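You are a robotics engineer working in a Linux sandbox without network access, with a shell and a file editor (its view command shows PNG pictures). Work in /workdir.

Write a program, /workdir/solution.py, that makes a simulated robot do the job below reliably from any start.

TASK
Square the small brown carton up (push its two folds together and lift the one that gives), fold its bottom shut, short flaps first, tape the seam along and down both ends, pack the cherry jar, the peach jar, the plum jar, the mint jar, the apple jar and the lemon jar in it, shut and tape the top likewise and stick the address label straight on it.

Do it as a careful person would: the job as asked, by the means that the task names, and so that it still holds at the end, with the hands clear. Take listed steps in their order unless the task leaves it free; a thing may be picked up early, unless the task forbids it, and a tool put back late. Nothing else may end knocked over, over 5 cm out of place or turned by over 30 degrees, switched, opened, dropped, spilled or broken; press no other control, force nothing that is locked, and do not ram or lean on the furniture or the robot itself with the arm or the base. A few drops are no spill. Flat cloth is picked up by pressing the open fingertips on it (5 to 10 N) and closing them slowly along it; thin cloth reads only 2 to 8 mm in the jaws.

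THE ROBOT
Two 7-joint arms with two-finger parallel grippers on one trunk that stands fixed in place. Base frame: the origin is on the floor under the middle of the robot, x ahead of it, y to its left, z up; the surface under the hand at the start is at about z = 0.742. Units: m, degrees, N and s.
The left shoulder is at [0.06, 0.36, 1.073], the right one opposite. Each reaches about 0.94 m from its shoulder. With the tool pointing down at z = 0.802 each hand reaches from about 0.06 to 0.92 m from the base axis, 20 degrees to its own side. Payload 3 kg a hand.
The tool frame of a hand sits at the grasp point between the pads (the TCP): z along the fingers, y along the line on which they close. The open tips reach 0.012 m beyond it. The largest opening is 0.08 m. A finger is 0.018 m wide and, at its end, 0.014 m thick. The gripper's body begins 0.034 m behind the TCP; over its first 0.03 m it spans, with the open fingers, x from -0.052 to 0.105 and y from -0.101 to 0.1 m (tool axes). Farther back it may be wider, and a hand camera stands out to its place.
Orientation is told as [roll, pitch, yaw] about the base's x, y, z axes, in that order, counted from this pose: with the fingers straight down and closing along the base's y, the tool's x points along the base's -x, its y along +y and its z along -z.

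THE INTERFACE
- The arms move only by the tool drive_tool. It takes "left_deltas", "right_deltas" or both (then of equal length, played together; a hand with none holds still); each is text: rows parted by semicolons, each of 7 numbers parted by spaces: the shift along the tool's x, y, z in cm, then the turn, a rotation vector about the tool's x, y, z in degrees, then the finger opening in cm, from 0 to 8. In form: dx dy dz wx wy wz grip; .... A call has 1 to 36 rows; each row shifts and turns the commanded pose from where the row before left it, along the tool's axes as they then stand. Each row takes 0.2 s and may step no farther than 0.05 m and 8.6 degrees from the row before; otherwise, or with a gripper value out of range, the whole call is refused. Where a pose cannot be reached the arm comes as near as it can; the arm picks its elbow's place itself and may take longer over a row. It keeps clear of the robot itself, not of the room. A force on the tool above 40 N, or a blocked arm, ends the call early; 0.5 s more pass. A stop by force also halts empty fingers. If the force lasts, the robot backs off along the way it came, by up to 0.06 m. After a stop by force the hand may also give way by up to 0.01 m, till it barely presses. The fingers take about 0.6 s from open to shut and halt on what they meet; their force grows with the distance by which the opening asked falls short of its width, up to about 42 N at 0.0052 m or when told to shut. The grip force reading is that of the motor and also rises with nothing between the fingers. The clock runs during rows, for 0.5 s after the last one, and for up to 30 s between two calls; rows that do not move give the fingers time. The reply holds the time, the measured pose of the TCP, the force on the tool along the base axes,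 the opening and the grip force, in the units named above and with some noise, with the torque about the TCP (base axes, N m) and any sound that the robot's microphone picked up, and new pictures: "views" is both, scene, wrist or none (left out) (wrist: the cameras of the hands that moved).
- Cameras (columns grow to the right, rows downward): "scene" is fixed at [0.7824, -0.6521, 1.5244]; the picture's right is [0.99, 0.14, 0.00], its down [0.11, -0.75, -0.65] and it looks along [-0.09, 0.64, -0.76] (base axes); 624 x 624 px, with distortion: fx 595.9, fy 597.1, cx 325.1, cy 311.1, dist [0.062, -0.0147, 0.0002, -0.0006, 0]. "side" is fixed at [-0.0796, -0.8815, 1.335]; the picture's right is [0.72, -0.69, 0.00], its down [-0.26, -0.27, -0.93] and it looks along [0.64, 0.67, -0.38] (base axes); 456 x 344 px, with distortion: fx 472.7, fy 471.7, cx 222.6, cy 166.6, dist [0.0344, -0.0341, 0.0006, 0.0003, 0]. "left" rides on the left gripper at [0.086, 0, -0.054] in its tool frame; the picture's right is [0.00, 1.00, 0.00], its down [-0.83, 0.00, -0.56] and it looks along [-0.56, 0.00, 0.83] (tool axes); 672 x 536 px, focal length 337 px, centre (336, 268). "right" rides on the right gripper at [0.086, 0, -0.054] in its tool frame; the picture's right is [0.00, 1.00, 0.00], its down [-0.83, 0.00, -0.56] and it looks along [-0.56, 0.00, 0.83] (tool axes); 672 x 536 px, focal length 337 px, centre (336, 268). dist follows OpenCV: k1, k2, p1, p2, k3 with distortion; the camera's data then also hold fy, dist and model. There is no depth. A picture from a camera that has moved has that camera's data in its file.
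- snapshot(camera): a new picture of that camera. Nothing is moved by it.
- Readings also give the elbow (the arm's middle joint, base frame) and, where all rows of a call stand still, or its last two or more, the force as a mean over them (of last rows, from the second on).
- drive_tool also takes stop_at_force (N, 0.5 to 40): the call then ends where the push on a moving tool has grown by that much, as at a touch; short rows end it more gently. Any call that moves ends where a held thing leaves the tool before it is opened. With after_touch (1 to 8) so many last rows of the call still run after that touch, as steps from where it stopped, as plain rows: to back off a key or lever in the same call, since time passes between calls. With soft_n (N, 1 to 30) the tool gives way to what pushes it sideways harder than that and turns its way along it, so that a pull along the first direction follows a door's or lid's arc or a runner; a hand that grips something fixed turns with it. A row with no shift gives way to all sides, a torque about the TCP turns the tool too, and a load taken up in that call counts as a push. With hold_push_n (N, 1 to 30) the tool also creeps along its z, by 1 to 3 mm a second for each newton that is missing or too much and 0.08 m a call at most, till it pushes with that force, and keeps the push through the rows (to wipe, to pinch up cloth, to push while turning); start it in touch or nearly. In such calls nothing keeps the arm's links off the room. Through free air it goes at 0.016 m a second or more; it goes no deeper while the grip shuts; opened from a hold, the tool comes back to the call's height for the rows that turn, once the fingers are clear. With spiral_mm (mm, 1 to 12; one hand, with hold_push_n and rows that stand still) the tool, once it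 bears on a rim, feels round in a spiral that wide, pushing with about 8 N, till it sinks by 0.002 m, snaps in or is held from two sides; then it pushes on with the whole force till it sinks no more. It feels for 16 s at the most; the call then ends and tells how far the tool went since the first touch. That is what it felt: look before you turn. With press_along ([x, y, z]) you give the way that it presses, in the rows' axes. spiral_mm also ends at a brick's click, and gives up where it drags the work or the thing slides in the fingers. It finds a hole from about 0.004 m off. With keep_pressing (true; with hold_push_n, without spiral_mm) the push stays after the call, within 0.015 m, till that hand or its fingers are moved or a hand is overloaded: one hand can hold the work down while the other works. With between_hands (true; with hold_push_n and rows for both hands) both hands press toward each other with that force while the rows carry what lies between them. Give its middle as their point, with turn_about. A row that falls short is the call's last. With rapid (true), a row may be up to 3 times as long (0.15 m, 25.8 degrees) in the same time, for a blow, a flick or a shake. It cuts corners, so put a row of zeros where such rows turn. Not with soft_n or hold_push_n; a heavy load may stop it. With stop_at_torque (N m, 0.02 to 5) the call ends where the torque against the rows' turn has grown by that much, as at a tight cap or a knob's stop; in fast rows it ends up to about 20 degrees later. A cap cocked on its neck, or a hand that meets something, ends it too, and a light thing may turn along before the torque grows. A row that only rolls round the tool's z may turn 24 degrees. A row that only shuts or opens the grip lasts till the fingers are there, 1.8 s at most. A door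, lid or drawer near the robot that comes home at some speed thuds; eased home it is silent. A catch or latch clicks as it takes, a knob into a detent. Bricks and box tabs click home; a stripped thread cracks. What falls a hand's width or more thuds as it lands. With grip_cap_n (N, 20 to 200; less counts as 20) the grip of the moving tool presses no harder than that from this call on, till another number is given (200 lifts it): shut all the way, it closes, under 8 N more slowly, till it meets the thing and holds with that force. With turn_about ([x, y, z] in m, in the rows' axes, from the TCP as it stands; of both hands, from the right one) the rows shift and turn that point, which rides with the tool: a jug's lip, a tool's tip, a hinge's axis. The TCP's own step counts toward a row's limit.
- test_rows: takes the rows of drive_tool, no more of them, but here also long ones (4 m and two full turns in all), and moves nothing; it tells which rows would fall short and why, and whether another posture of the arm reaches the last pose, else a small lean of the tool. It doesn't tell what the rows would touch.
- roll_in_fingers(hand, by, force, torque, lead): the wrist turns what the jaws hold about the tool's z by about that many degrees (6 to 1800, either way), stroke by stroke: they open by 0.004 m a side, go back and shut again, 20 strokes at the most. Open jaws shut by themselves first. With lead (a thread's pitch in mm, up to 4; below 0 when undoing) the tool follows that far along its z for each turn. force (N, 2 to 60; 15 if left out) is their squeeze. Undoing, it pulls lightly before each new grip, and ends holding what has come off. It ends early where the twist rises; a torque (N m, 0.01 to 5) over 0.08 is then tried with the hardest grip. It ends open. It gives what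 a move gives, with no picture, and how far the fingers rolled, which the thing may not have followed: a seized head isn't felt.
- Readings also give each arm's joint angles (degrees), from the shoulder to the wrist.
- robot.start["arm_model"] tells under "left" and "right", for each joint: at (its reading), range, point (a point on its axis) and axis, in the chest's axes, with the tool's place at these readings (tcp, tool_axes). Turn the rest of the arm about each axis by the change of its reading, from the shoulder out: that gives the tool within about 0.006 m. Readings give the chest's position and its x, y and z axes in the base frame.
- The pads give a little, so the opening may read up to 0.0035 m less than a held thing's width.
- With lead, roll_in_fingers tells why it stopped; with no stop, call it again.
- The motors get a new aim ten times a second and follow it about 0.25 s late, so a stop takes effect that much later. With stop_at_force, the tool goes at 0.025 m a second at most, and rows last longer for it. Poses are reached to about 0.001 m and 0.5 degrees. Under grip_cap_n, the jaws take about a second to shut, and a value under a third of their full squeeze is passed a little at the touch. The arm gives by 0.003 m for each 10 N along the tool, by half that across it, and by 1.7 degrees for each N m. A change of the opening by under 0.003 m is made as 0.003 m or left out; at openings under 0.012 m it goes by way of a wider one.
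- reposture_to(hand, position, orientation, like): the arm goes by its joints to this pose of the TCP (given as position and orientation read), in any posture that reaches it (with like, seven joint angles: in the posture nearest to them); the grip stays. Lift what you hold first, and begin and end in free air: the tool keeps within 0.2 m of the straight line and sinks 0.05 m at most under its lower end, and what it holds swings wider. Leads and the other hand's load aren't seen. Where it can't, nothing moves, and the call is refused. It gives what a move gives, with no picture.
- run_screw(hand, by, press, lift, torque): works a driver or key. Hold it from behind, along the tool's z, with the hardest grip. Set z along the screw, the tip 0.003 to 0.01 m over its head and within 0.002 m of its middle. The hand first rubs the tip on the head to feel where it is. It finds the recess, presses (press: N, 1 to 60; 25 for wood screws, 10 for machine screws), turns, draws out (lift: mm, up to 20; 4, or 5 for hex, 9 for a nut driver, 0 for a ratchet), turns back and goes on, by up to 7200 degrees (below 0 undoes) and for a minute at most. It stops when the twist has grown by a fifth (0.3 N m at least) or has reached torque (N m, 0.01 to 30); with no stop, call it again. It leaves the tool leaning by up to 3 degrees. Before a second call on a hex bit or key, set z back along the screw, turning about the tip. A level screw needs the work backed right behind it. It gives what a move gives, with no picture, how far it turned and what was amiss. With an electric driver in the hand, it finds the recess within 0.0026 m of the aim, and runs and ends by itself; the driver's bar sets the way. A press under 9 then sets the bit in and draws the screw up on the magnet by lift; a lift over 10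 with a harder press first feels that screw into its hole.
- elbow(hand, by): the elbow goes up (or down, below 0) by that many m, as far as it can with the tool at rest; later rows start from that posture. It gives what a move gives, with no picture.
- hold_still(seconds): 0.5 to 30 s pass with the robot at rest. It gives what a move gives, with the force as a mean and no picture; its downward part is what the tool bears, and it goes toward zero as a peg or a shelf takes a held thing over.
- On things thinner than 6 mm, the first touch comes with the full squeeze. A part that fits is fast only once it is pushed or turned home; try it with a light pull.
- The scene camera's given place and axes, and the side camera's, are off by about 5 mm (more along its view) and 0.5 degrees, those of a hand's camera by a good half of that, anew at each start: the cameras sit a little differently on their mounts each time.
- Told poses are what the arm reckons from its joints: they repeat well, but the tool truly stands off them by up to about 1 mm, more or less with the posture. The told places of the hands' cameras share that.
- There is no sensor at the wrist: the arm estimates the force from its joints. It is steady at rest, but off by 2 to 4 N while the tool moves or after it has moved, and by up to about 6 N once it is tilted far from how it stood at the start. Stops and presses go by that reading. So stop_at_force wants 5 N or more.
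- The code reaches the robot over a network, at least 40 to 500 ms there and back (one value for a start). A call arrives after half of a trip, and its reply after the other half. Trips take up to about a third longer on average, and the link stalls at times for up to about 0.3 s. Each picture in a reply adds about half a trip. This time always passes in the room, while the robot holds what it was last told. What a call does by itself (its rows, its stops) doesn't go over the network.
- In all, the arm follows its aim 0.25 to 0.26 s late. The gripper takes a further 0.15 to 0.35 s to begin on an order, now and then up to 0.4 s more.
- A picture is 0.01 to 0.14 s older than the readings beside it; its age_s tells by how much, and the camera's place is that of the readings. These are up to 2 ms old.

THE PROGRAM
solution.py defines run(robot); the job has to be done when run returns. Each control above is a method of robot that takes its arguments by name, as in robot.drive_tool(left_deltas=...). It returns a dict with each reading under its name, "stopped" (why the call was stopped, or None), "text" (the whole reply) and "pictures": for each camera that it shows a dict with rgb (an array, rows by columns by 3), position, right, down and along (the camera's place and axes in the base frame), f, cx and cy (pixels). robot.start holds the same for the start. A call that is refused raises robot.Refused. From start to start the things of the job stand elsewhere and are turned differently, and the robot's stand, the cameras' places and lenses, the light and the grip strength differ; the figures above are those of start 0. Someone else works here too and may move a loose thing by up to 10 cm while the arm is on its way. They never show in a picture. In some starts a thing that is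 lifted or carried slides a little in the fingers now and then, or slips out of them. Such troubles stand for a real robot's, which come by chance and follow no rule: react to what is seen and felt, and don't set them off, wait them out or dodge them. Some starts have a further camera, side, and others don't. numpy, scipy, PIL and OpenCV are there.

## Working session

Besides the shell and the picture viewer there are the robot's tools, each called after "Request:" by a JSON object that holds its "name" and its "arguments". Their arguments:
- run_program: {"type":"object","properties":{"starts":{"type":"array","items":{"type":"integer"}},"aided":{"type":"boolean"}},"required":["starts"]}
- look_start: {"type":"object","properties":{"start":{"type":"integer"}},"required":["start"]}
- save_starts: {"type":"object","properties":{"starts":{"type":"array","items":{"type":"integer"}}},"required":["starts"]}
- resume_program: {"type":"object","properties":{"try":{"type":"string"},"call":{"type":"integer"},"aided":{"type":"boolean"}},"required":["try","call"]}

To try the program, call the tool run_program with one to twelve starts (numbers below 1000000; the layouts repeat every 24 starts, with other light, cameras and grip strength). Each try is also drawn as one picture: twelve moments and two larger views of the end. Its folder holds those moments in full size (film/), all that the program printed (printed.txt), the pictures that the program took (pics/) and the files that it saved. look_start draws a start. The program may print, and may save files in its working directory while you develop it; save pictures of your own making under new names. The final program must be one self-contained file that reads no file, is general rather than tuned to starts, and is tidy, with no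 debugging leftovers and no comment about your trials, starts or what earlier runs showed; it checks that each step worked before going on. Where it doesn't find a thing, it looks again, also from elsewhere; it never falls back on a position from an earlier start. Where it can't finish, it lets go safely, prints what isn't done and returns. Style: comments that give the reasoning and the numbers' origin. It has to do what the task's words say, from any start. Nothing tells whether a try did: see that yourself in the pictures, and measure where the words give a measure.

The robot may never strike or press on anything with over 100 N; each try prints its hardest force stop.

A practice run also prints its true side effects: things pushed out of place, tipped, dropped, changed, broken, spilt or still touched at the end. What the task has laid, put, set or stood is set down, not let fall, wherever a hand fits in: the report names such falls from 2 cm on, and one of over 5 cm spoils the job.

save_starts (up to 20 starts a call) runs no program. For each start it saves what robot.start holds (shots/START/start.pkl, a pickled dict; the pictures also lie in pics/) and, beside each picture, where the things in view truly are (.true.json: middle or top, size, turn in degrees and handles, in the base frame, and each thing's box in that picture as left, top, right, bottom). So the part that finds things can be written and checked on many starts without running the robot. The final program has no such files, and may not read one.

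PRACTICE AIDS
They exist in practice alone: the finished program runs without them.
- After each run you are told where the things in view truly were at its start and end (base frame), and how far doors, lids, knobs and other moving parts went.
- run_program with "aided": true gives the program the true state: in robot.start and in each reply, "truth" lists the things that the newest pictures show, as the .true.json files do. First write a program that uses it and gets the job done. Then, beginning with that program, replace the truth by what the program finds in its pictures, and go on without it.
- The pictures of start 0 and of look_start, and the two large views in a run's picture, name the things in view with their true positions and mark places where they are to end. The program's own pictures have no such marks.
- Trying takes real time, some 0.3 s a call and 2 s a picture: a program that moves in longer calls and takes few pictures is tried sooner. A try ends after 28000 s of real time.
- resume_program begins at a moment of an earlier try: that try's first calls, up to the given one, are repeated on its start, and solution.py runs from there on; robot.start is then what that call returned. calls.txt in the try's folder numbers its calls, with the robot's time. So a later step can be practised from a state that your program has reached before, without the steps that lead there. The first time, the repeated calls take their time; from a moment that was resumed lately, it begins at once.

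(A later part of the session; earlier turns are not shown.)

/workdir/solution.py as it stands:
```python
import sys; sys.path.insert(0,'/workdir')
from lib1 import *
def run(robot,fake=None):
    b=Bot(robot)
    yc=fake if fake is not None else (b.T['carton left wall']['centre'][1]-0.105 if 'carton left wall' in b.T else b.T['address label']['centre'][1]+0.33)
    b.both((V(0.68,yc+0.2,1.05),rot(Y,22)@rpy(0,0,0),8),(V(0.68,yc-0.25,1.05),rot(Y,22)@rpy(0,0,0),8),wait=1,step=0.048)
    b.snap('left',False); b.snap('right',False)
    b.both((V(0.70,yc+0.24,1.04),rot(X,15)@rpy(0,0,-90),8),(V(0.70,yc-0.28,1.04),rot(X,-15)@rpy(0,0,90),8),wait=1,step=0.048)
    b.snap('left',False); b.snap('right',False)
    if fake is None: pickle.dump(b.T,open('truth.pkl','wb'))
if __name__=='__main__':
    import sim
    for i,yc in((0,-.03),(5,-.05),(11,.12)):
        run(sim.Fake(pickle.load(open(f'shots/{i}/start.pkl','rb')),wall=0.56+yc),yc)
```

```bash
cd /workdir; cat src/a_base.py src/b_see.py
```

```text
"""Squares up a flat carton, tapes it, packs six jars in it, shuts it and labels it.

Units are metres and degrees, finger openings in moves are in cm. All is found with the two hand
cameras; contact is felt as lag, the distance by which a compliant arm stays behind its aim.
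"""
import warnings

import cv2
import numpy as np
from scipy.optimize import least_squares, linear_sum_assignment
from scipy.spatial.transform import Rotation

warnings.filterwarnings("ignore")  # gimbal lock of level hands, means over hidden pixels

X, Y, Z = np.eye(3)
HANDS = ("left", "right")
SIDE = {"left": 1, "right": -1}
TABLE = 0.742  # height of the work surface, from the robot's description
TIP = 0.012    # the fingertips reach this far beyond the TCP

# Sizes of the things, as they measure in the pictures.
HALF_L, HALF_W = 0.107, 0.0765  # from the carton's middle to the middle of its walls
WALL_H, FLAP, CARD = 0.09, 0.076, 0.003
JAR_R, JAR_H = 0.023, 0.056
LID_RING = 0.0146               # radius of the coloured ring on a lid
LABEL_L, LABEL_W = 0.114, 0.076
LABEL_Z = TABLE + 0.075         # the label lies on top of its feeder


class Trouble(Exception):
    """A step did not work."""


def vec(*values):
    return np.array(values, float)


def sin(angle):
    return np.sin(np.radians(angle))


def cos(angle):
    return np.cos(np.radians(angle))


def norm(v):
    return np.linalg.norm(v, axis=-1)


def turn(axis, angle):
    return Rotation.from_rotvec(np.asarray(axis, float) / norm(axis) * np.radians(angle)).as_matrix()


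DOWN = np.diag([-1.0, 1.0, -1.0])  # the tool's axes at orientation [0, 0, 0]


def down(yaw=0.0, roll=0.0, pitch=0.0):
    """Fingers down and turned by yaw, then leant about the base's x (roll) and y (pitch)."""
    return turn(Y, pitch) @ turn(X, roll) @ turn(Z, yaw) @ DOWN


def box_corners(xs, ys, zs):
    return np.array([(x, y, z) for x in xs for y in ys for z in zs], float)


class Frame:
    """A level frame: a runs along the heading, n to its left, h up."""

    def __init__(self, x, y, heading, z):
        self.origin, self.heading = vec(x, y, z), heading
        self.axes = turn(Z, heading)
        self.along, self.left = self.axes[:, 0], self.axes[:, 1]

    def at(self, a, n, h=0.0):
        return self.origin + self.axes @ vec(a, n, h)

    def world(self, points):
        return self.origin + points @ self.axes.T

    def local(self, points):
        return (points - self.origin) @ self.axes

    def down(self, yaw=0.0, roll=0.0, pitch=0.0):
        return self.axes @ down(yaw, roll, pitch)

    @property
    def pose(self):
        return vec(*self.origin[:2], self.heading)


# ---------------------------------------------------------------- seeing

class View:
    """A hand camera's picture. Pixels that show the robot's hands are NaN."""

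    def __init__(self, hand, picture, hiding, mount):
        self.hand, self.focal = hand, picture["f"]
        self.centre = vec(picture["cx"], picture["cy"])
        self.told_place = np.array(picture["position"], float)
        self.told_axes = np.column_stack([picture["right"], picture["down"], picture["along"]])
        self.remount(mount)
        self.rgb = picture["rgb"].astype(np.float32)
        hidden = np.zeros(self.rgb.shape[:2], np.uint8)
        for corners in hiding:
            corners = corners[(corners - self.place) @ self.axes[:, 2] > 0.02]
            if len(corners) > 2:
                cv2.fillConvexPoly(hidden, cv2.convexHull(self.pixels(corners).astype(np.int32)), 1)
        self.rgb[hidden > 0] = np.nan

    def remount(self, mount):
        """mount: how the camera truly sits against its told place, a shift and a turn in its own axes."""
        self.place = self.told_place + self.told_axes @ mount[:3]
        self.axes = self.told_axes @ Rotation.from_rotvec(mount[3:], degrees=True).as_matrix()

    def pixels(self, points):
        rays = (points - self.place) @ self.axes
        return self.centre + self.focal * rays[..., :2] / np.maximum(rays[..., 2:], 1e-3)

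    def cast(self, pixel, z):
        ray = self.axes @ np.append((pixel - self.centre) / self.focal, 1.0)
        return self.place + ray * (z - self.place[2]) / ray[2]

    def colours(self, points):
        """The colours seen at a two-dimensional array of points."""
        uv = np.clip(self.pixels(points), -9, 9999).astype(np.float32)
        return cv2.remap(self.rgb, uv, None, cv2.INTER_LINEAR, borderValue=(np.nan,) * 3)


def level_grid(middle, reach, z, step):
    xs, ys = (np.arange(c - r, c + r, step) for c, r in zip(middle, np.broadcast_to(reach, 2)))
    return np.stack([*np.meshgrid(xs, ys, indexing="ij"), np.full((len(xs), len(ys)), z)], -1)


def circle(radius, count):
    angles = np.arange(count) * 360 / count
    return radius * np.column_stack([cos(angles), sin(angles), 0 * angles])


# Each of these rises where the named thing begins, whatever the exposure and the colour cast.

def cardness(rgb):
    """Card is brighter and yellower than wood, and yellower than glare."""
    return (2 * rgb[..., 1] - 0.7 * rgb[..., 0] - rgb[..., 2]) / 60


def redness(rgb):
    return 4 * (rgb[..., 0] + rgb[..., 2] - 2 * rgb[..., 1]) / (rgb.sum(-1) + 60)


def whiteness(rgb):
    return rgb.min(-1) / 100


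def edge(start, end, count=20):
    """Points along a straight edge with their outward direction, for an outline run anticlockwise."""
    start, end = np.array(start, float), np.array(end, float)
    shares = (np.arange(count) + 1) / (count + 1)
    outward = np.cross(end - start, Z)
    return np.array([(start + (end - start) * s, outward / norm(outward)) for s in shares])


def search_outline(views, outline, feature, z, middle, reach, headings, step=0.003):
    """The pose (x, y, heading) near the middle at which the outline best follows the pictures' edges."""
    half = int(norm(outline[:, 0, :2]).max() / step) + 2
    grid = level_grid(middle, np.add(reach, half * step), z, step)
    slopes = np.zeros((2, *grid.shape[:2]), np.float32)
    for view in views:
        level = cv2.GaussianBlur(feature(view.colours(grid)), (0, 0), 1.2)
        slope = np.nan_to_num(np.gradient(level))
        # Saturated, so that a long faint edge counts for more than a short glaring one.
        slopes += slope / (np.hypot(*slope) + 0.05)
    best = (-np.inf, None)
    for heading in headings:
        points, outward = (outline @ turn(Z, heading).T).transpose(1, 0, 2)
        cells = tuple(np.round(points[:, :2] / step).astype(int).T + half)
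        score = 0
        for axis in range(2):
            kernel = np.zeros((2 * half + 1,) * 2, np.float32)
            np.add.at(kernel, cells, -outward[:, axis])
            score = score + cv2.filter2D(slopes[axis], -1, kernel)[half:-half, half:-half]
        i, j = np.unravel_index(score.argmax(), score.shape)
        if score[i, j] > best[0]:
            best = (score[i, j], vec(*grid[i + half, j + half, :2], heading))
    return best[1]


def fit_outline(views, shape, feature, z, guess, spread):
    """Moves an outline onto the nearest edges in the pictures.

    guess holds x, y, heading and then the arguments of shape; spread is how far each may be off.
    Returns the fitted values and the share of the visible outline that lies on an edge.
    """
    def placed(values):
        frame, outline = Frame(*values[:3], z), shape(*values[3:])
        return frame.world(outline[:, 0]), outline[:, 1] @ frame.axes.T

    guess, spread = np.array(guess, float), np.array(spread, float)
    values, share = guess, 0.0
    for reach in (0.012, 0.006, 0.004):
        points, outward = placed(values)
        offsets = np.arange(-reach - 0.002, reach + 0.00201, 0.0005)
        sideways = np.cross(Z, outward)
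        found, visible = [], 0
        for view in views:
            lines = points[:, None] + outward[:, None] * offsets[:, None]
            level = sum(feature(view.colours(lines + sideways[:, None] * s)) for s in (-0.002, 0, 0.002)) / 3
            level = cv2.blur(np.nan_to_num(level, nan=1e4), (3, 1))
            fall = level[:, :-6] - level[:, 6:]  # over 3 mm, which spans a blurred edge
            seen = level.max(1) < 100
            peak = (fall * (1 - 0.4 * (offsets[3:-3] / reach) ** 2)).argmax(1)
            usable = seen & (fall.max(1) > 0.08)
            pixel = view.pixels(points + outward * offsets[3:-3][peak, None])
            tangent = view.pixels(points + sideways * 0.001) - view.pixels(points)
            across = tangent[:, ::-1] * (1, -1) / norm(tangent)[:, None]
            # Scaled so that the misses come out in metres at the thing.
            across *= ((points - view.place) @ view.axes[:, 2] / view.focal)[:, None]
            found.append((view, usable, pixel, across))
            visible += seen.sum()

        def misses(trial):
            moved = placed(trial)[0]
            return np.concatenate([((v.pixels(moved) - p) * a).sum(1)[u] for v, u, p, a in found])

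        def cost(trial):
            return np.append(misses(trial) / (reach / 6), (trial - guess) / spread)

        values = least_squares(cost, values, loss="cauchy", x_scale=spread, max_nfev=15).x
        # An outline that is mostly hidden cannot reach a good share.
        share = (abs(misses(values)) < 0.002).sum() / max(visible, 0.45 * len(points))
    return values, share


def ring_depth(view, middles, radius=LID_RING):
    """How much darker than the white on both sides the ring is, in blue, at 24 places round each middle."""
    blue = [view.colours(middles[:, None] + circle(radius + d, 24))[..., 2] for d in (-0.003, 0, 0.0026)]
    return (blue[0] + blue[2]) / 2 - blue[1], np.minimum(blue[0], blue[2]) - blue[1]


def find_lids(view, middle, reach, z=TABLE + JAR_H):
    """Upright jars in one picture: a list of (pixel of the lid's middle, its ring's tint)."""
    step = 0.0015
    grid = level_grid(middle, reach, z, step)
    blue = view.colours(grid)[..., 2]

    def shifted(offset):
        shift = np.float32([[1, 0, -offset[1] / step], [0, 1, -offset[0] / step]])
        return cv2.warpAffine(blue, shift, blue.shape[::-1], borderValue=np.nan)

    # A lid is a white disc with a dark ring, brighter than what lies round it.
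    score = 0
    for way in circle(1.0, 16):
        inner, ring, outer, beyond = (shifted(way * r) for r in (0.011, LID_RING, 0.0172, 0.025))
        score = score + np.tanh(((inner + outer) / 2 - ring) / 8) + 0.6 * np.tanh((inner - beyond) / 25)
    score = np.nan_to_num(score / 16)
    lids = []
    while score.max() > 0.8 and len(lids) < 12:
        i, j = np.unravel_index(score.argmax(), score.shape)
        score[max(i - 20, 0):i + 21, max(j - 20, 0):j + 21] = 0
        near = level_grid(grid[i, j, :2], 0.0024, z, 0.0002).reshape(-1, 3)
        depth, clear = ring_depth(view, near)
        k = np.nan_to_num(np.sqrt(np.maximum(depth, 0)).mean(1)).argmax()
        white, ring = (view.colours(near[k] + circle(r, 24)[None])[0] for r in (0.0105, LID_RING))
        white = np.percentile(white, 70, 0)
        ringed = (clear[k] > -2).mean() > 0.55 and (depth[k] > 2).mean() > 0.8
        if ringed and white.min() > max(70, 0.68 * white.max()) and depth[k].mean() > 5:
            lids.append((view.pixels(near[k]), 1 - np.median(ring, 0) / white))
    return lids


# Direction of the light that each lid's ring takes away (red, green, blue), in the task's order.
JAR_TINTS = {"cherry": (0.36, 0.67, 0.65), "peach": (0.14, 0.40, 0.91), "plum": (0.53, 0.63, 0.57),
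             "mint": (0.60, 0.33, 0.72), "apple": (0.42, 0.59, 0.69), "lemon": (0.09, 0.17, 0.98)}


def gather_lids(views, middle, reach):
    """Groups the lids of several pictures by place: one list of (view, pixel, tint) for each jar."""
    groups = []
    for view in views:
        for pixel, tint in find_lids(view, middle, reach):
            place = view.cast(pixel, TABLE + JAR_H)
            same = [group for group in groups if norm(lid_place(group) - place) < 0.02]
            if same:
                same[0].append((view, pixel, tint))
            else:
                groups.append([(view, pixel, tint)])
    return groups


def lid_place(group):
    places = np.array([view.cast(pixel, TABLE + JAR_H) for view, pixel, _ in group])
    ranges = norm(places - [view.place for view, _, _ in group])
    return np.average(places, 0, ranges ** -4)  # near, steep views are much the better ones


def name_jars(groups, names):
    """Gives each name the group whose ring has the best fitting tint. A lid seen only once counts less."""
    tints = np.array([sum(tint for _, _, tint in group) for group in groups]).reshape(-1, 3)
    cost = norm((tints / norm(tints)[:, None])[None] - np.array([JAR_TINTS[name] for name in names])[:, None])
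    rows, columns = linear_sum_assignment(cost + [0.5 / len(group) for group in groups])
    return {names[row]: groups[column] for row, column in zip(rows, columns)}


def fit_mounts(groups):
    """How each hand camera truly sits: a lid must come out at the same place from every side."""
    spread = np.repeat([0.002, 0.25], 3)  # the told mounts are off by about 3 mm and 0.3 degrees in all

    def cost(values):
        mounts = dict(zip(HANDS, values.reshape(2, 6) * spread))
        misses = []
        for group in groups:
            for view, _, _ in group:
                view.remount(mounts[view.hand])
            place = lid_place(group)
            misses += [(view.pixels(place) - pixel) / 0.5 for view, pixel, _ in group]
        return np.concatenate([values, *misses])

    values = least_squares(cost, np.zeros(12), loss="soft_l1", f_scale=2.0).x
    return dict(zip(HANDS, values.reshape(2, 6) * spread))


# The flat carton's frame has its origin midway between the folds, with the bottom flaps toward -a.
FOLD = 0.18                            # from there to each fold
FLAT_DEPTH = WALL_H / 2 + FLAP + 0.0005  # and to the long flaps' edges


def lying_outline(angle=2.0):
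    """The lying carton, opened by this angle: its lower layer shows at the left, its upper one at the right."""
    a, n = FLAT_DEPTH, FOLD - CARD
    low, high = 0.002, 0.0055 + 2 * HALF_W * sin(angle)
    right = -n + 2 * HALF_W * (1 - cos(angle))
    left = right + 2 * HALF_L - 0.012
    return np.vstack([edge((a, n, low + 0.003), (-a, n, low + 0.003), 30),
                      edge((-a, right, high - 0.002), (a, right, high - 0.002), 30),
                      edge((-a, left, high), (-a, right, high)), edge((a, right, high), (a, left, high)),
                      edge((-a, n, low), (-a, 0.1, low), 10), edge((a, 0.1, low), (a, n, low), 10)])


def top_outline(left=90.0, right=90.0, skew=0.0):
    """The long flaps of a standing carton, about their creases. 90 is shut, 0 upright, -90 spread out."""
    edges = []
    for side, angle in ((1, left), (-1, right)):
        crease = vec(side * HALF_W * sin(skew), side * HALF_W * cos(skew), 0)
        rim = crease + FLAP * vec(0, -side * sin(angle), cos(angle))
        inner, outer = (rim, crease + side * Y * CARD / 2) if angle > 0 else (crease, rim)
        end = side * X * (HALF_L - CARD / 2)
        corners = [inner + end, outer + end, outer - end, inner - end]
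        edges += [edge(corners[i], corners[i + 1], count=count) for i, count in enumerate((12, 24, 12))]
    return np.vstack(edges)


# The tape gun lies on its side. Its frame has a along the handle and its origin at the handle's mid height.
GUN_Z = TABLE + 0.029
GUN_HUB, GUN_ROLLER, ROLLER_R = vec(0.129, 0.028, 0.026), vec(0.235, -0.032, 0), 0.0115


def gun_outline(half_width=0.012):
    """The red parts. The handle is tall, so it looks wider from the side."""
    ways, w = circle(1.0, 30), half_width
    return np.vstack([edge((-0.055, -w, 0), (0.045, -w, 0), count=16), edge((0.045, w, 0), (-0.055, w, 0), count=16),
                      edge((-0.058, w, 0.006), (-0.058, -w, 0.006), count=10),
                      np.stack([GUN_HUB + 0.036 * ways, ways], 1)])


def label_outline():
    corners = [(a * LABEL_L / 2, n * LABEL_W / 2, 0) for a, n in ((1, -1), (1, 1), (-1, 1), (-1, -1))]
    return np.vstack([edge(corners[i - 1], corners[i], count=15) for i in range(4)])


# The leaflet leans back on a stand. Its frame has its origin at the middle of its foot.
LEAFLET_HALF, LEAFLET_SLOPE = 0.21, 0.63


def leaflet_outline():
    w, top = LEAFLET_HALF, vec(LEAFLET_SLOPE, 0, 1) * 0.025
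    return np.vstack([edge((0, w, 0), (0, -w, 0), 60), edge((0, -w, 0), top - w * Y, 12), edge(top + w * Y, (0, w, 0), 12)])


def table_edges(views, middle):
    """x of the table's front edge and y of its right and left ends, found outward from the y middle."""
    step = 0.002
    grid = level_grid((0.65, middle), (0.2, 0.75), TABLE, step)
    rgb = np.array([view.colours(grid) for view in views])
    wood = np.nanmax((rgb[..., 0] - rgb[..., 2]) / (rgb[..., 0] + rgb[..., 2] + 20), 0)  # one view is free of glare
    # The wall and the next table are not brown; things on the table hide only part of a line across it.
    brown = np.nanpercentile(wood[len(wood) // 3:], 60, 0)
    plain = np.flatnonzero(cv2.blur(np.nan_to_num(brown), (1, 9))[:, 0] < 0.6 * np.nanmedian(brown))
    ys = grid[0, :, 1]
    right = max(ys[plain][ys[plain] < middle - 0.3], default=ys[0])
    left = min(ys[plain][ys[plain] > middle + 0.3], default=ys[-1])
    # The floor is wooden too, but darker.
    light = np.log(rgb.sum(-1) + 30)[:, :, (ys > right) & (ys < left)]
    rise = np.nan_to_num(np.nanmedian(light[:, 4:] - light[:, :-4], (0, 2)))
    return grid[rise.argmax() + 2, 0, 0], right, left


def locate(views, shape, feature, z, near, reach, swing, extra=(), extra_spread=()):
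    """A thing within reach and swing of the pose near: its Frame, its shape's values, the fit's share."""
    headings = near[2] + np.arange(-swing, swing + 0.1, 3)
    rough = search_outline(views, shape(*extra), feature, z, near[:2], reach, headings)
    values, share = fit_outline(views, shape, feature, z, [*rough, *extra], [0.01, 0.01, 4, *extra_spread])
    return Frame(*values[:3], z), values[3:], share
```

```bash
cd /workdir; cat lib1.py lib2.py
```

```text
import numpy as np, cv2, time, pickle, json, warnings; warnings.filterwarnings("ignore")
from scipy.spatial.transform import Rotation as Rot
np.set_printoptions(precision=4,suppress=True,linewidth=200)
R0=np.diag([-1.,1.,-1.])
X,Y,Z=np.eye(3)
TZ=0.742
def rpy(r,p,y): return Rot.from_euler('xyz',[r,p,y],degrees=True).as_matrix()@R0
def rot(ax,deg): return Rot.from_rotvec(np.asarray(ax,float)/np.linalg.norm(ax)*np.radians(deg)).as_matrix()
def to_rpy(R): return Rot.from_matrix(R@R0.T).as_euler('xyz',degrees=True)
def V(*a): return np.array(a,float)
def unit(a): return a/np.linalg.norm(a)
def sind(a): return np.sin(np.radians(a))
def cosd(a): return np.cos(np.radians(a))
H2=('left','right')
class Bot:
    def __init__(s,robot):
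        s.r=robot; s.last=robot.start; s.grip={h:min(8.0,robot.start[h+'_opening']*100) for h in H2}
        for h in H2:
            if robot.start[h+'_grip_force']>8: s.grip[h]=0.0
        s.T={}; s.note(robot.start); s.sync()
    def sync(s,hs=H2):
        s.cmd=getattr(s,'cmd',{})
        for h in hs: s.cmd[h]=s.pose(h)
    def note(s,r):
        for t in r.get('truth',[]): s.T[t['name'].replace('small brown ','')]=t
    def pose(s,h): return np.array(s.last[h+'_position']),rpy(*s.last[h+'_orientation'])
    def show(s,hs=H2,tag=''):
        for h in hs: print(' ',tag,h[0],s.last[h+'_position'],s.last[h+'_orientation'],'F',s.last[h+'_wrist_force'],'T',s.last[h+'_torque'],'g',s.last[h+'_opening'],s.last[h+'_grip_force'],[round(q) for q in s.last[h+'_joint angles']],s.last['stopped'] or '',s.last.get('sound',''))
    def path(s,ways,step=0.04,ang=8.0,quiet=False,wait=0,**kw):
        """ways: {hand:[(p,R,g),...]} equal lengths"""
        hs=list(ways); cur={h:s.cmd[h] for h in hs}; seq={h:[] for h in hs}
        for i in range(len(ways[hs[0]])):
            n=1;tg={}
            for h in hs:
                p,R,g=ways[h][i]
                p=cur[h][0] if p is None else np.array(p,float); R=cur[h][1] if R is None else R
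                if g is not None: s.grip[h]=g
                rv=Rot.from_matrix(cur[h][1].T@R).as_rotvec(); tg[h]=(p,R,rv)
                n=max(n,int(np.ceil(max(np.linalg.norm(p-cur[h][0])/step,np.degrees(np.linalg.norm(rv))/ang)-1e-6)))
            for h in hs:
                p,R,rv=tg[h]
                for k in range(1,n+1): seq[h].append((cur[h][0]+(p-cur[h][0])*k/n,cur[h][1]@Rot.from_rotvec(rv*k/n).as_matrix(),s.grip[h]))
                cur[h]=(p,R)
        for h in hs: seq[h]+= [seq[h][-1]]*wait
        N=len(seq[hs[0]]); views=kw.pop('views',None); i=0
        while i<N:
            args={}
            for h in hs:
                p,R=s.cmd[h]; rows=[]
                for q,Q,g in seq[h][i:i+36]:
                    d=R.T@(q-p); w=Rot.from_matrix(R.T@Q).as_rotvec(degrees=True)
                    if np.linalg.norm(d)>0.0495: d*=0.0495/np.linalg.norm(d)
                    if np.linalg.norm(w)>8.55: w*=8.55/np.linalg.norm(w)
                    rows.append(' '.join('%.4f'%v for v in (*(d*100),*w,g))); p=p+R@d; R=R@Rot.from_rotvec(w,degrees=True).as_matrix()
                args[h+'_deltas']='; '.join(rows); s.cmd[h]=(p,R)
            i+=36
            if i>=N and views: args['views']=views
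            s.last=s.r.drive_tool(**args,**kw); s.note(s.last)
            if s.last['stopped']:
                s.sync()
                if 'stop_at_force' not in kw: s.show(); raise SystemExit('stopped: '+s.last['stopped'])
                break
            if 'short' in s.last['text']: print('SHORT',[l for l in s.last['text'].split('\n') if 'short' in l]); s.show(); raise SystemExit('short')
            if 'hold_push_n' in kw or 'soft_n' in kw: s.sync(hs)
        if not quiet: s.show(hs)
        return s.last
    def repost(s,h,p,R,like):
        s.last=s.r.reposture_to(hand=h,position=[float(v) for v in p],orientation=[float(v) for v in to_rpy(R)],like=[float(v) for v in like]); s.show([h],'RP'); s.cmd[h]=s.pose(h)
        if s.last['stopped']: raise SystemExit('stopped')
    def move(s,h,p=None,R=None,g=None,**kw): return s.path({h:[(p,R,g)]},**kw)
    def both(s,l,r,**kw): return s.path({'left':[l],'right':[r]},**kw)
    def snap(s,cam,pr=True):
        r=s.r.snapshot(camera=cam); s.note(r)
        if pr and 'truth' in r:
            print('  snap',cam,'; '.join(''.join(w[:2] for w in t['name'].replace('small brown ','').split()).replace('ca','',1).replace('fl','')+' '+(str(t['now']) if 'now' in t else str(t['centre'])+' yaw %s tilt %s'%(t.get('yaw'),t.get('tilt'))) for t in r['truth'] if 'carton' in t['name'] and 'inside' not in t['name']))
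        return r['pictures'][cam]
    def still(s,t=0.5): s.last=s.r.hold_still(seconds=t); s.show(); return s.last
import builtins
_log=open('log.txt','w')
def print(*a,**k): builtins.print(*a,**k,file=_log,flush=True)
def move_jar(b,h,name,to,yaw=0,yaw2=None):
    c=V(*b.T[name+' jar']['centre']); R=rpy(0,0,yaw); R2=rpy(0,0,yaw if yaw2 is None else yaw2)
    b.move(h,[c[0],c[1],0.86],R,g=7,quiet=True)
    b.move(h,[c[0],c[1],0.785],R,step=0.025,quiet=True)
    b.move(h,g=0,quiet=True,grip_cap_n=25); b.show([h])
    b.path({h:[([c[0],c[1],0.86],R,0),([to[0],to[1],0.86],R2,0)]},quiet=True)
    b.move(h,[to[0],to[1],0.7855],step=0.02,quiet=True,wait=1)
    b.move(h,g=7,quiet=True)
    b.move(h,[to[0],to[1],0.88],quiet=True)
from lib1 import *
HL,HW,FL=0.107,0.0765,0.076
SG={'left':1,'right':-1}
class Box:
    """carton frame: d along seam (away), n left; z = height of long creases"""
    def __init__(s,c,psi,z): s.c=V(c[0],c[1],z); s.psi=psi; s.Q=rot(Z,psi); s.d=s.Q@X; s.n=s.Q@Y
    def p(s,a,b,h=0): return s.c+s.Q@V(a,b,h)
    def R(s,yaw=0,roll=0,pitch=0): return s.Q@rot(Y,pitch)@rot(X,roll)@rpy(0,0,yaw)
def box_truth(b,z):
    b.snap('scene'); T=b.T
    t=T['carton']; f=V(*t['centre']); ph=T['carton left wall']['now']
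    l=V(*T['carton left wall']['centre']); r=V(*T['carton right wall']['centre']); c=(l+r)/2
    psi=(np.degrees(np.arctan2(*(l-r)[1::-1]))+90)%180-90
    B=Box(c,psi,z); e=(c-f)*[1,1,0]; e=unit(e)*np.sign(e@B.n); B.ds=np.cross(e,Z); print('box',B.c,B.psi,'short normal',np.degrees(np.arctan2(B.ds[1],B.ds[0])))
    return B
def tips(g=0,which=(1,-1)):
    return np.array([[x,s*(g/2+y),0.012] for s in which for x in(-0.009,0.009) for y in(0,0.014)])
def touch(p,nrm,R,T):
    """TCP so that the tip corners T touch the plane (p,nrm), nearest corners at p"""
    t=T@R.T; k=t@nrm; w=np.exp(-(k-k.min())/0.002); m=(w@t)/w.sum()
    return p-m-nrm*(k.min()-m@nrm)
def on_flap(hinge,out,al,s,R,T,side=1,tilt=None):
    """al inward positive; side 1: outer face, -1: inner face"""
    if tilt is not None and al<-tilt:
        f=-out*sind(al)+Z*cosd(al); f2=out*sind(tilt)+Z*cosd(tilt); nrm=out*cosd(tilt)-Z*sind(tilt)
        return touch(hinge+f*FL-f2*(FL-s)+nrm*0.0015,nrm,R,T)
    f=-out*sind(al)+Z*cosd(al); nrm=(out*cosd(al)+Z*sind(al))*side
    return touch(hinge+f*s+nrm*0.0015,nrm,R,T)
def splay(b,B,top=150):
    def at(h,al,up=0):
        sg=SG[h]; R=B.R(-90*sg,-sg*np.interp(al,[-10,40],[15,0]))
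        return (on_flap(B.p(0,sg*HW),B.n*sg,-al,0.06,R,tips(),-1)+Z*up,R,0)
    b.path({h:[at(h,-9,0.08),at(h,-9)] for h in H2})
    b.path({h:[at(h,a) for a in np.arange(0,top+1,10)] for h in H2},wait=8); b.snap('scene')
    b.path({h:[at(h,a) for a in np.arange(top,59,-15)]+[at(h,60,0.1)] for h in H2}); b.snap('scene')
def crease_shorts(b,B,top=112):
    def at(h,al,up=0):
        sg=SG[h]
        R=B.R(-180,-np.interp(al,[0,80],[18,12]),0) if h=='left' else B.R(0,np.interp(al,[0,80],[10,8]),-20)
        return (on_flap(B.p(sg*HL,sg*np.interp(al,[50,95],[0,0.022]),-0.0035),B.ds*sg,al,np.interp(al,[-20,20,100],[0.063,0.055,0.047]),R,tips())+Z*up,R,0)
    b.path({h:[at(h,-24,0.09),at(h,-24)] for h in H2})
    b.path({h:[at(h,a) for a in np.linspace(0,top,12)] for h in H2},wait=12); b.snap('scene')
    b.path({h:[at(h,a) for a in np.arange(top,29,-15)]+[at(h,30,0.1)] for h in H2}); b.snap('scene')

def up(b,hs=H2):
    for h in hs: b.last=b.r.elbow(hand=h,by=0.3)
def close_longs(b,B,rest=-88):
    R=B.R(90,10); hp=touch(B.p(0,-0.074,0.0015),Z,R,tips(0.08))
    b.both((B.p(-0.02,0.2,0.15),B.R(-90,-30),8),(hp+Z*0.1,R,8))
    b.path({'right':[(hp+Z*0.05,R,8),(hp,R,8),(hp-Z*0.007,R,8)]},step=0.015,wait=2); b.snap('scene')
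    def F(h,al,out=0,up=0):
        sg=SG[h]; R=B.R(-90*sg,-sg*np.interp(al,[0,80],[30,40 if sg>0 else 42]))
        s=np.interp(al,[-30,20],[0.062,0.042 if sg>0 else 0.05])
        return (on_flap(B.p(-0.025 if sg>0 else 0.035,HW*sg),B.n*sg,al,s,R,tips(0.08),1,30)+B.n*sg*out+Z*up,R,8)
    b.path({'left':[F('left',rest,0.025,0.06),F('left',rest,0.025)]})
    b.path({'left':[F('left',a) for a in np.linspace(rest,90,19)]+[F('left',90,0,-0.006)]},wait=2); b.snap('scene')
    b.path({'right':[(hp+Z*0.05-B.n*0.02,R,8),F('right',rest,0.025,0.06),F('right',rest,0.025)]})
    b.path({'right':[F('right',a) for a in np.linspace(rest,90,19)]+[F('right',90,0,-0.003)]},wait=2); b.snap('scene')
    p0,R0,_=F('right',90,0,-0.003); piv=B.p(0.035-0.047,-(HW-0.05),0.0015)
    def tw(a,lift,dz=0):
        Q=rot(Z,a)@rot(B.n,-lift); return (piv+Q@(p0-piv)+Z*dz,Q@R0,8)
    b.path({'right':[tw(0,3),tw(8,3),tw(16,3),tw(24,3),tw(33,3),tw(33,0),tw(33,0,-0.005)]},wait=2); b.snap('scene')
    b.path({'left':[F('left',90,0.01,0.015),F('left',90,0.12,0.08)]}); b.snap('scene'); b.still()

GU=0.05
ROLLER=V(0.232-GU,0.035,0); RR=0.0115
def gun_R(B,th):
    u=B.d*cosd(th)-Z*sind(th); v=-Z*cosd(th)-B.d*sind(th)
    return np.column_stack([u,-v,-B.n])
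def gun_at(B,a,h,th,y=0):
    R=gun_R(B,th); return (B.p(a,y,h)-R@ROLLER,R,0)
def take_gun(b,c,yaw):
    Q=rot(Z,yaw); R=rpy(0,0,yaw-180); p=V(c[0],c[1],0.771)+Q@V(GU,0,0)
    b.repost('left',p+Z*0.2,R,[12,28,-10,100,8,55,-172]); b.path({'left':[(p+Z*0.05,R,5),(p,R,5)]},step=0.025,wait=1)
    b.move('left',g=0,grip_cap_n=200,wait=2)
    b.path({'left':[(p+Z*0.02,R,0)]},step=0.01,quiet=True);b.move('left',p+Z*0.15,step=0.03); return p,R
def heard(b): print('   ',[l for l in b.last['text'].split('\n') if 'heard' in l])
def gunchk(b):
    b.T.pop('red tape gun',None); b.snap('scene',False); t=b.T.get('red tape gun')
    if t: p,R=b.pose('left'); print('    gun',(R.T@(V(*t['centre'])-p)*1000).round(),(R.T@(V(*t['handles'][0])-p)*1000).round(),t['yaw'],t['tilt'],'ctn',b.T['carton']['centre'],b.T['carton']['yaw'])
def tape(b,B,tail=0.055):
    gunchk(b)
    b.path({'left':[(V(0.62,0.27,1.1),rot(Y,35)@b.cmd['left'][1],0),gun_at(B,-0.125,0.06,90,0.08)]}); gunchk(b)
    b.path({'left':[gun_at(B,-0.135,0.03,90),gun_at(B,-0.135,-tail,90)]})
    b.path({'left':[gun_at(B,-.113,-tail,90)]},step=0.005,wait=2); heard(b); gunchk(b)
    b.path({'left':[gun_at(B,-.113,-0.008,90)]},step=0.008,wait=2); heard(b)
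    b.path({'left':[gun_at(B,-.115,.004,92),gun_at(B,-.113,.012,94),gun_at(B,-.107,.016,96),gun_at(B,-.099,.015,98),gun_at(B,-.097,.012,100)]},step=0.008,wait=2); heard(b); gunchk(b)
    b.path({'left':[gun_at(B,-.075,.0105,100)]},step=0.008,wait=2); heard(b); gunchk(b)
    R=B.R(90,38); hp=touch(B.p(0.0,-0.068,0.0015),Z,R,tips(0.08))
    p,R0=b.cmd['right']
    b.path({'right':[(p+V(0,0,.02),R0,8),(hp+Z*0.025,R,8),(hp,R,8),(hp-Z*0.005,R,8)]},step=0.02,wait=2)
    b.path({'left':[gun_at(B,.0,.0105,104),gun_at(B,.05,.0095,115),gun_at(B,.095,.008,138)]},step=0.012,ang=5,wait=2); heard(b); gunchk(b)
    b.path({'left':[gun_at(B,.108,.009,138),gun_at(B,.12,.01,138),gun_at(B,.126,.004,138),gun_at(B,.125,-.008,138),gun_at(B,.117,-.016,138)]},step=0.005,wait=2); heard(b)
    for h in (-.035,-tail): b.path({'left':[gun_at(B,.116,h,138)]},step=0.007,wait=2); heard(b)
    gunchk(b)
    for th,a in ((134,.116),(130,.117),(126,.119),(122,.121),(118,.122),(114,.123)):
        b.path({'left':[gun_at(B,a,-tail,th)]},ang=2,wait=2); heard(b)
        if 'snap' in b.last['text']: break
    b.path({'left':[gun_at(B,.135,-tail,th),gun_at(B,.14,0.04,115)]},step=0.02); heard(b)
    b.path({'left':[gun_at(B,.05,0.08,90,0.1)]}); heard(b); gunchk(b)
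    return hp,R
def flip_pose(h,c,psi,roll,pre,g=4):
    sg=SG[h]; Q=rot(Z,psi)@rot(Y,roll)
    R=np.column_stack([-Z,X*sg,-Y*sg])
    return (c+Q@V(0,sg*(0.078+0.012-pre),0),Q@R,g)
def lay(b,B,c2,psi2):
    c=B.p(-0.068,0,-0.024); c2=V(c2[0],c2[1],TZ+0.1085+0.068)
    for h in H2:
        p,R,_=flip_pose(h,c+Z*0.15,B.psi,0,-0.04); b.repost(h,p,R,[15,25,0,125,120,70,-160] if h=='left' else [-10,45,20,90,65,85,-130])
    W=lambda *a:{h:[flip_pose(h,*x) for x in a] for h in H2}
    b.path(W((c,B.psi,0,-0.025),(c,B.psi,0,-0.006)),step=0.025)
    b.path(W((c,B.psi,0,0.005)),step=0.003,wait=2); b.snap('scene')
    pts=[]
    for r in np.linspace(0,90,13):
        t=r/90; p=c+(c2-c)*t; p[2]=TZ+0.02+0.1765*sind(r)+0.143*cosd(r); pts.append((p,B.psi+(psi2-B.psi)*t,r,0.005))
    b.path(W(*pts),step=0.02,wait=1); b.snap('scene')
    b.path(W((c2,psi2,90,0.005)),step=0.005,wait=2); b.snap('scene')
    b.path(W((c2,psi2,90,-0.006)),step=0.004); b.path(W((c2+Z*0.02,psi2,90,-0.03),(c2+Z*0.12,psi2,90,-0.05))); b.snap('scene')
    return c2
def stand(b,c2,psi2,B2):
    Q=rot(Z,psi2); Rh=Q@rot(Y,-90)@rpy(0,0,180); p0=c2+Q@V(-0.143+0.022,HW,0); p0[2]=TZ+0.1085+0.01
    b.repost('right',V(0.5,-0.33,1.08),rpy(0,0,0),[2,-9,4,128,0,61,6])
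    b.repost('left',V(0.48,0.2,1.08),rpy(0,0,-90),[20,-10,5,135,0,55,-60]); b.repost('left',p0+Q@V(-0.08,0.02,0.12),Rh,[50,32,0,135,-120,85,-14])
    b.path({'left':[(p0+Q@V(-0.05,0,0),Rh,4),(p0,Rh,4)]},step=0.02,wait=1); b.move('left',g=0,grip_cap_n=25,wait=2); b.snap('scene')
    p1=B2.p(0.01,HW,FL-0.022); pts=[]
    for r in np.linspace(0,90,13):
        t=r/90; p=p0+(p1-p0)*t; p[2]=TZ+0.025+0.1185*cosd(r)+0.1465*sind(r)
        pts.append((p,rot(Z,psi2+(B2.psi-psi2)*t)@rot(Y,r-90)@rpy(0,0,180),0))
    b.path({'left':pts},step=0.02,wait=1); b.snap('scene')
    b.move('left',p1,step=0.006,wait=2); b.snap('scene')
    b.move('left',g=3); b.move('left',p1+Z*0.08); b.snap('scene')
def jars(b,cam='scene'):
    b.snap(cam,False); print('    ',' '.join('%s %s t%s'%(k[:3],t['centre'],t.get('tilt')) for k,t in b.T.items() if 'jar' in k and abs(t['centre'][1])<0.2),b.T['carton']['centre'],b.T['carton']['yaw'])
def pack_one(b,B,h,name,a,n,yaw,lean,push=0,ypick=0,lean_pick=None):
    sg=SG[h]; c=V(*b.T[name+' jar']['centre']); up=0.004 if a==0 else 0.0035
    L=rot(Y,-lean)
    Rp=rpy(0,0,ypick)@L; p=V(c[0],c[1],0.798+up)
    b.path({h:[(V(c[0],c[1],0.93),Rp,6.4),(p+Z*0.03,Rp,6.4)]},quiet=True)
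    b.move(h,p,step=0.015,quiet=True,wait=1); b.move(h,g=0,grip_cap_n=40,wait=2)
    R=B.R(yaw)@L; floor=0.745 if a==0 else 0.748; z=floor+0.056+up-B.c[2]
    b.path({h:[(p+Z*0.02,Rp,0)]},step=0.01,quiet=True)
    b.path({h:[(V(c[0],c[1],0.93),Rp,0),(B.p(a*0.9,sg*0.25,0.11),rpy(0,0,(ypick+yaw+B.psi)/2)@L,0),(B.p(a*0.9,sg*0.16,0.11),R,0),(B.p(a*0.9,n,0.11),R,0),(B.p(a,n,0.06),R,0)]},wait=2)
    b.snap(h,False)
    b.move(h,B.p(a,n,z+0.006),step=0.012,wait=2)
    b.move(h,B.p(a,n,z),step=0.003,wait=2)
    b.move(h,g=5.4,wait=1); b.move(h,B.p(a,n,z+0.025),step=0.012,quiet=True); jars(b,h)
    if push:
        b.path({h:[(B.p(a,n-push*0.045,z+0.025),B.R(yaw)@L,0),(B.p(a,n-push*0.045,z),None,0)]},step=0.012,wait=1)
        b.move(h,B.p(a,push*(0.05-0.0385),z),step=0.005,wait=2); jars(b,h)
        b.path({h:[(B.p(a,push*0.005,z),None,0),(B.p(a,push*0.005,z+0.03),None,0)]},quiet=True)
    b.path({h:[(B.p(a*0.8,0,0.1),None,None)]},quiet=True); jars(b,h)
    b.path({h:[(B.p(0,sg*0.15,0.14),rpy(0,0,(yaw+B.psi)*0.7),None),(B.p(0,sg*0.25,0.14),rpy(0,0,(yaw+B.psi)*0.4),None)]},quiet=True)
def wrench(b,h): return V(*b.last[h+'_wrist_force']),V(*b.last[h+'_torque'])
def tape2(b,B,tail=0.05,fake=False):
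    def feel(pose,vals,dirn,need,tag):
        base=None
        for v in vals:
            b.path({'left':[pose(v)]},step=0.004,wait=2,quiet=True); F,T=wrench(b,'left'); p,R=b.pose('left'); r=R@ROLLER
            arm=np.cross(r,dirn)@B.n; f=F@dirn; t=T@B.n/arm
            if base is None: base=(f,t)
            lag=(p+r-(b.cmd['left'][0]+b.cmd['left'][1]@ROLLER))@dirn
            print('   feel',tag,'%.4f'%v,'f %.1f t %.1f lag %.1f'%(f-base[0],t-base[1],lag*1000),b.last['left_opening'])
            if (t-base[1] if abs(arm)>0.1 else f-base[0])>need: break
        return v
    gunchk(b)
    b.path({'left':[(V(0.62,0.27,1.1),rot(Y,35)@b.cmd['left'][1],0),gun_at(B,-0.125,0.06,90,0.08)]}); gunchk(b)
    b.path({'left':[gun_at(B,-0.138,0.03,90),gun_at(B,-0.138,-tail,90)]})
    a=feel(lambda a:gun_at(B,a,-tail,90),np.arange(-0.13,-0.105,0.002),-B.d,3.3,'near'); da=a+0.113
    if fake: a=-.113; da=0
    b.path({'left':[gun_at(B,a,-0.008,90)]},step=0.008,wait=2); heard(b)
    b.path({'left':[gun_at(B,da+x,h,t) for x,h,t in((-.115,.004,92),(-.113,.012,94),(-.107,.017,96),(-.099,.017,98),(-.097,.016,100))]},step=0.008,wait=2); heard(b); gunchk(b)
    h0=feel(lambda h:gun_at(B,da-.097,h,100),np.arange(0.016,0.006,-0.001),Z,6,'top'); dh=0 if fake else h0-0.0105
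    b.path({'left':[gun_at(B,-.075,.0105+dh,100)]},step=0.008,wait=2); heard(b); gunchk(b)
    R=B.R(90,38); hp=touch(B.p(0.0,-0.068,0.0015),Z,R,tips(0.08))
    p,R0=b.cmd['right']
    b.path({'right':[(p+V(0,0,.02),R0,8),(hp+Z*0.025,R,8),(hp,R,8),(hp-Z*0.005,R,8)]},step=0.02,wait=2)
    b.path({'left':[gun_at(B,.0,.0105+dh,104),gun_at(B,.05,.0095+dh,115),gun_at(B,.095,.008+dh,138)]},step=0.012,ang=5,wait=2); heard(b); gunchk(b)
    b.path({'left':[gun_at(B,.108,.009,138),gun_at(B,.12,.01,138),gun_at(B,.126,.004,138),gun_at(B,.126,-.008,138),gun_at(B,.125,-.014,138)]},step=0.005,wait=2); heard(b)
    a=feel(lambda a:gun_at(B,a,-0.014,138),np.arange(0.125,0.11,-0.0015),B.d,5,'far')
    if fake: a=.116
    b.path({'left':[gun_at(B,a,-tail,138)]},step=0.007,wait=2); heard(b)
    gunchk(b)
    for th,x in ((134,0),(130,.001),(126,.003),(122,.005),(118,.006),(114,.007)):
        b.path({'left':[gun_at(B,a+x,-tail,th)]},ang=2,wait=2); heard(b)
        if 'snap' in b.last['text']: break
    b.path({'left':[gun_at(B,.133,-tail,th),gun_at(B,.135,0.04,115)]},step=0.02); heard(b)
    b.path({'left':[gun_at(B,.05,0.08,90,0.1)]}); heard(b); gunchk(b)
    return hp,R
```

```bash
cd /workdir; for n in 018 019 020 022 044; do echo "=== $n"; cat runs/${n}_start0/solution.py; done
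```

```text
=== 018
import sys; sys.path.insert(0,'/workdir')
from lib1 import *
def run(robot):
    b=Bot(robot)
    c=V(0.677,0.045,0.744); yaw=0
    Rc=rot(Z,yaw); a=Rc@Y; e=Rc@X
    tip=V(-0.009,0,0.012); hook=V(0,-0.04,0.012); pad=V(0,0.04,0.012)
    def L(d,h,lean=7): 
        RL=rot(e,-lean)@Rc@rpy(0,0,-90)
        t=c+a*(0.105-d); t[2]=h; return (t-RL@tip,RL,0)
    def R(d,h,lean=15,pt=hook): 
        RR=rot(e,lean)@Rc@rpy(0,0,0)
        t=c-a*(0.255-d); t[2]=h; return (t-RR@pt,RR,8)
    def tips(): print('   tips',b.pose('left')[0]+b.pose('left')[1]@tip,*[b.pose('right')[0]+b.pose('right')[1]@q for q in (hook,pad)])
    b.both(L(-0.015,0.80),R(-0.015,0.80),quiet=True)
    hl,hr=0.7447,0.7505
    b.both(L(-0.015,hl),R(-0.015,hr),step=0.02,wait=1,quiet=True)
    b.both(L(0.012,hl),R(0.012,hr),step=0.005,wait=1); tips()
    def at(ph,off=0):
        pre=np.interp(ph,[2,8,20,40,120],[0.012,0.012,0.006,0.002,0.002])
        low=np.interp(ph,[20,60,90],[0,0.004,0.006])
        back=max(0,0.037-0.057/np.tan(np.radians(ph)))
        return (L(pre-back,0.7447), R(pre+0.15*(1-cosd(ph))-np.interp(ph,[10,90],[0,0.003])-off,0.7453+0.15*sind(ph)-low))
    def go(p0,p1):
        w=[at(p) for p in np.arange(p0,p1+0.1,2)]
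        b.path({'left':[x[0] for x in w],'right':[x[1] for x in w]},step=0.01,wait=1); tips(); b.snap('right')
    def back(p1):
        w=[at(p,0.008) for p in np.arange(p1,25,-3)]
        b.path({'left':[x[0] for x in w],'right':[x[1] for x in w]},step=0.02,wait=1); tips(); print('RELEASED'); b.snap('right')
    go(4,20); 
    if b.T['carton left wall']['now']<10: return
    go(22,60); go(62,92); back(92)
    go(26,92); b.still(20); b.snap('right'); back(92)
    go(26,100); back(100)
=== 019
import sys; sys.path.insert(0,'/workdir')
from lib1 import *
def run(robot):
    b=Bot(robot)
    b.both((b.cmd['left'][0]+Y*0.015,None,None),(b.cmd['right'][0]+V(0,-0.03,0.03),None,None),step=0.005)
    b.both((b.cmd['left'][0]+Z*0.1,None,None),(b.cmd['right'][0]+V(0,-0.03,0.1),None,None))
    b.snap('right'); b.still(20); b.snap('right')
=== 020
import sys; sys.path.insert(0,'/workdir')
from lib1 import *
def run(robot):
    b=Bot(robot)
    T=lambda a,psi=10: rot(Y,-a)@rot(X,psi)@rpy(0,0,-90)
    b.move('right',[0.55,-0.4,1.0],rpy(0,0,0))
    b.path({'left':[([0.58,0.1,0.97],T(0),5),([0.53,-0.02,0.92],T(45),5),([0.52,-0.02,0.834],T(90),5)]})
    b.snap('left')
    b.move('left',[0.572,-0.02,0.834],step=0.02)
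    b.move('left',g=0,grip_cap_n=25)
    b.snap('scene')
    b.path({'left':[([0.575,-0.02,0.9],T(85),0),([0.62,-0.02,0.98],T(45),0),([0.70,-0.02,0.99],T(0),0)]},step=0.03,ang=6)
    b.snap('scene'); b.snap('side')
    b.move('left',[0.70,-0.02,0.742+0.243-0.0175],step=0.01,wait=1)
    b.snap('scene')
    b.move('left',g=5)
    b.move('left',[0.70,-0.02,1.08])
    b.snap('scene'); b.snap('side');b.snap('left')
=== 022
import sys; sys.path.insert(0,'/workdir')
from lib1 import *
def run(robot):
    b=Bot(robot)
    cl=V(0.641,0.069,0.905); cr=V(0.639,-0.144,0.905)
    def pose(c,s,ang,g,up=0.058,ph=51):
        R=rpy(0,0,ph-90); n=R[:,1]; t=np.cross(n,Z)
        Q=rot(t,s*ang)
        return (c+Q@Z*up,Q@R,g)
    b.both(pose(cl,1,0,4,0.15),pose(cr,-1,0,4,0.15),quiet=True)
    b.both(pose(cl,1,0,4),pose(cr,-1,0,4),step=0.025,quiet=True)
    b.both(pose(cl,1,0,0),pose(cr,-1,0,0),grip_cap_n=25,quiet=True)
    w=np.arange(5,21,5)
    b.path({'left':[pose(cl,1,-a,0) for a in w],'right':[pose(cr,-1,-a,0) for a in w]},wait=1,quiet=True)
    p0=51
    for top in (120,150):
        w=np.arange(p0+5,top+1,5)
        b.path({'left':[pose(cl,1,-20,0,ph=p) for p in w],'right':[pose(cr,-1,-20,0,ph=p) for p in w]},wait=1); b.snap('scene')
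        b.still(2)
        p0=top*0.55
        w=np.arange(top-5,p0-1,-5)
        b.path({'left':[pose(cl,1,-20,0,ph=p) for p in w],'right':[pose(cr,-1,-20,0,ph=p) for p in w]},wait=1)
        b.move('right',g=7); b.snap('scene')
        b.move('right',g=0); b.snap('scene')
=== 044
import sys; sys.path.insert(0,'/workdir')
from lib2 import *
def run(robot,fake=False):
    b=Bot(robot); B=Box((0.651,-0.004),29,0.9085)
    c2=lay(b,B,(0.69,0.0),10)
    stand(b,c2,10,Box((0.635,0.02),18,0.8345))
if __name__=='__main__':
    import sim; f=sim.Fake(q={'left':[12,28,-10,100,8,55,-172],'right':[2,-9,4,128,0,61,6]}); run(f,True)
```

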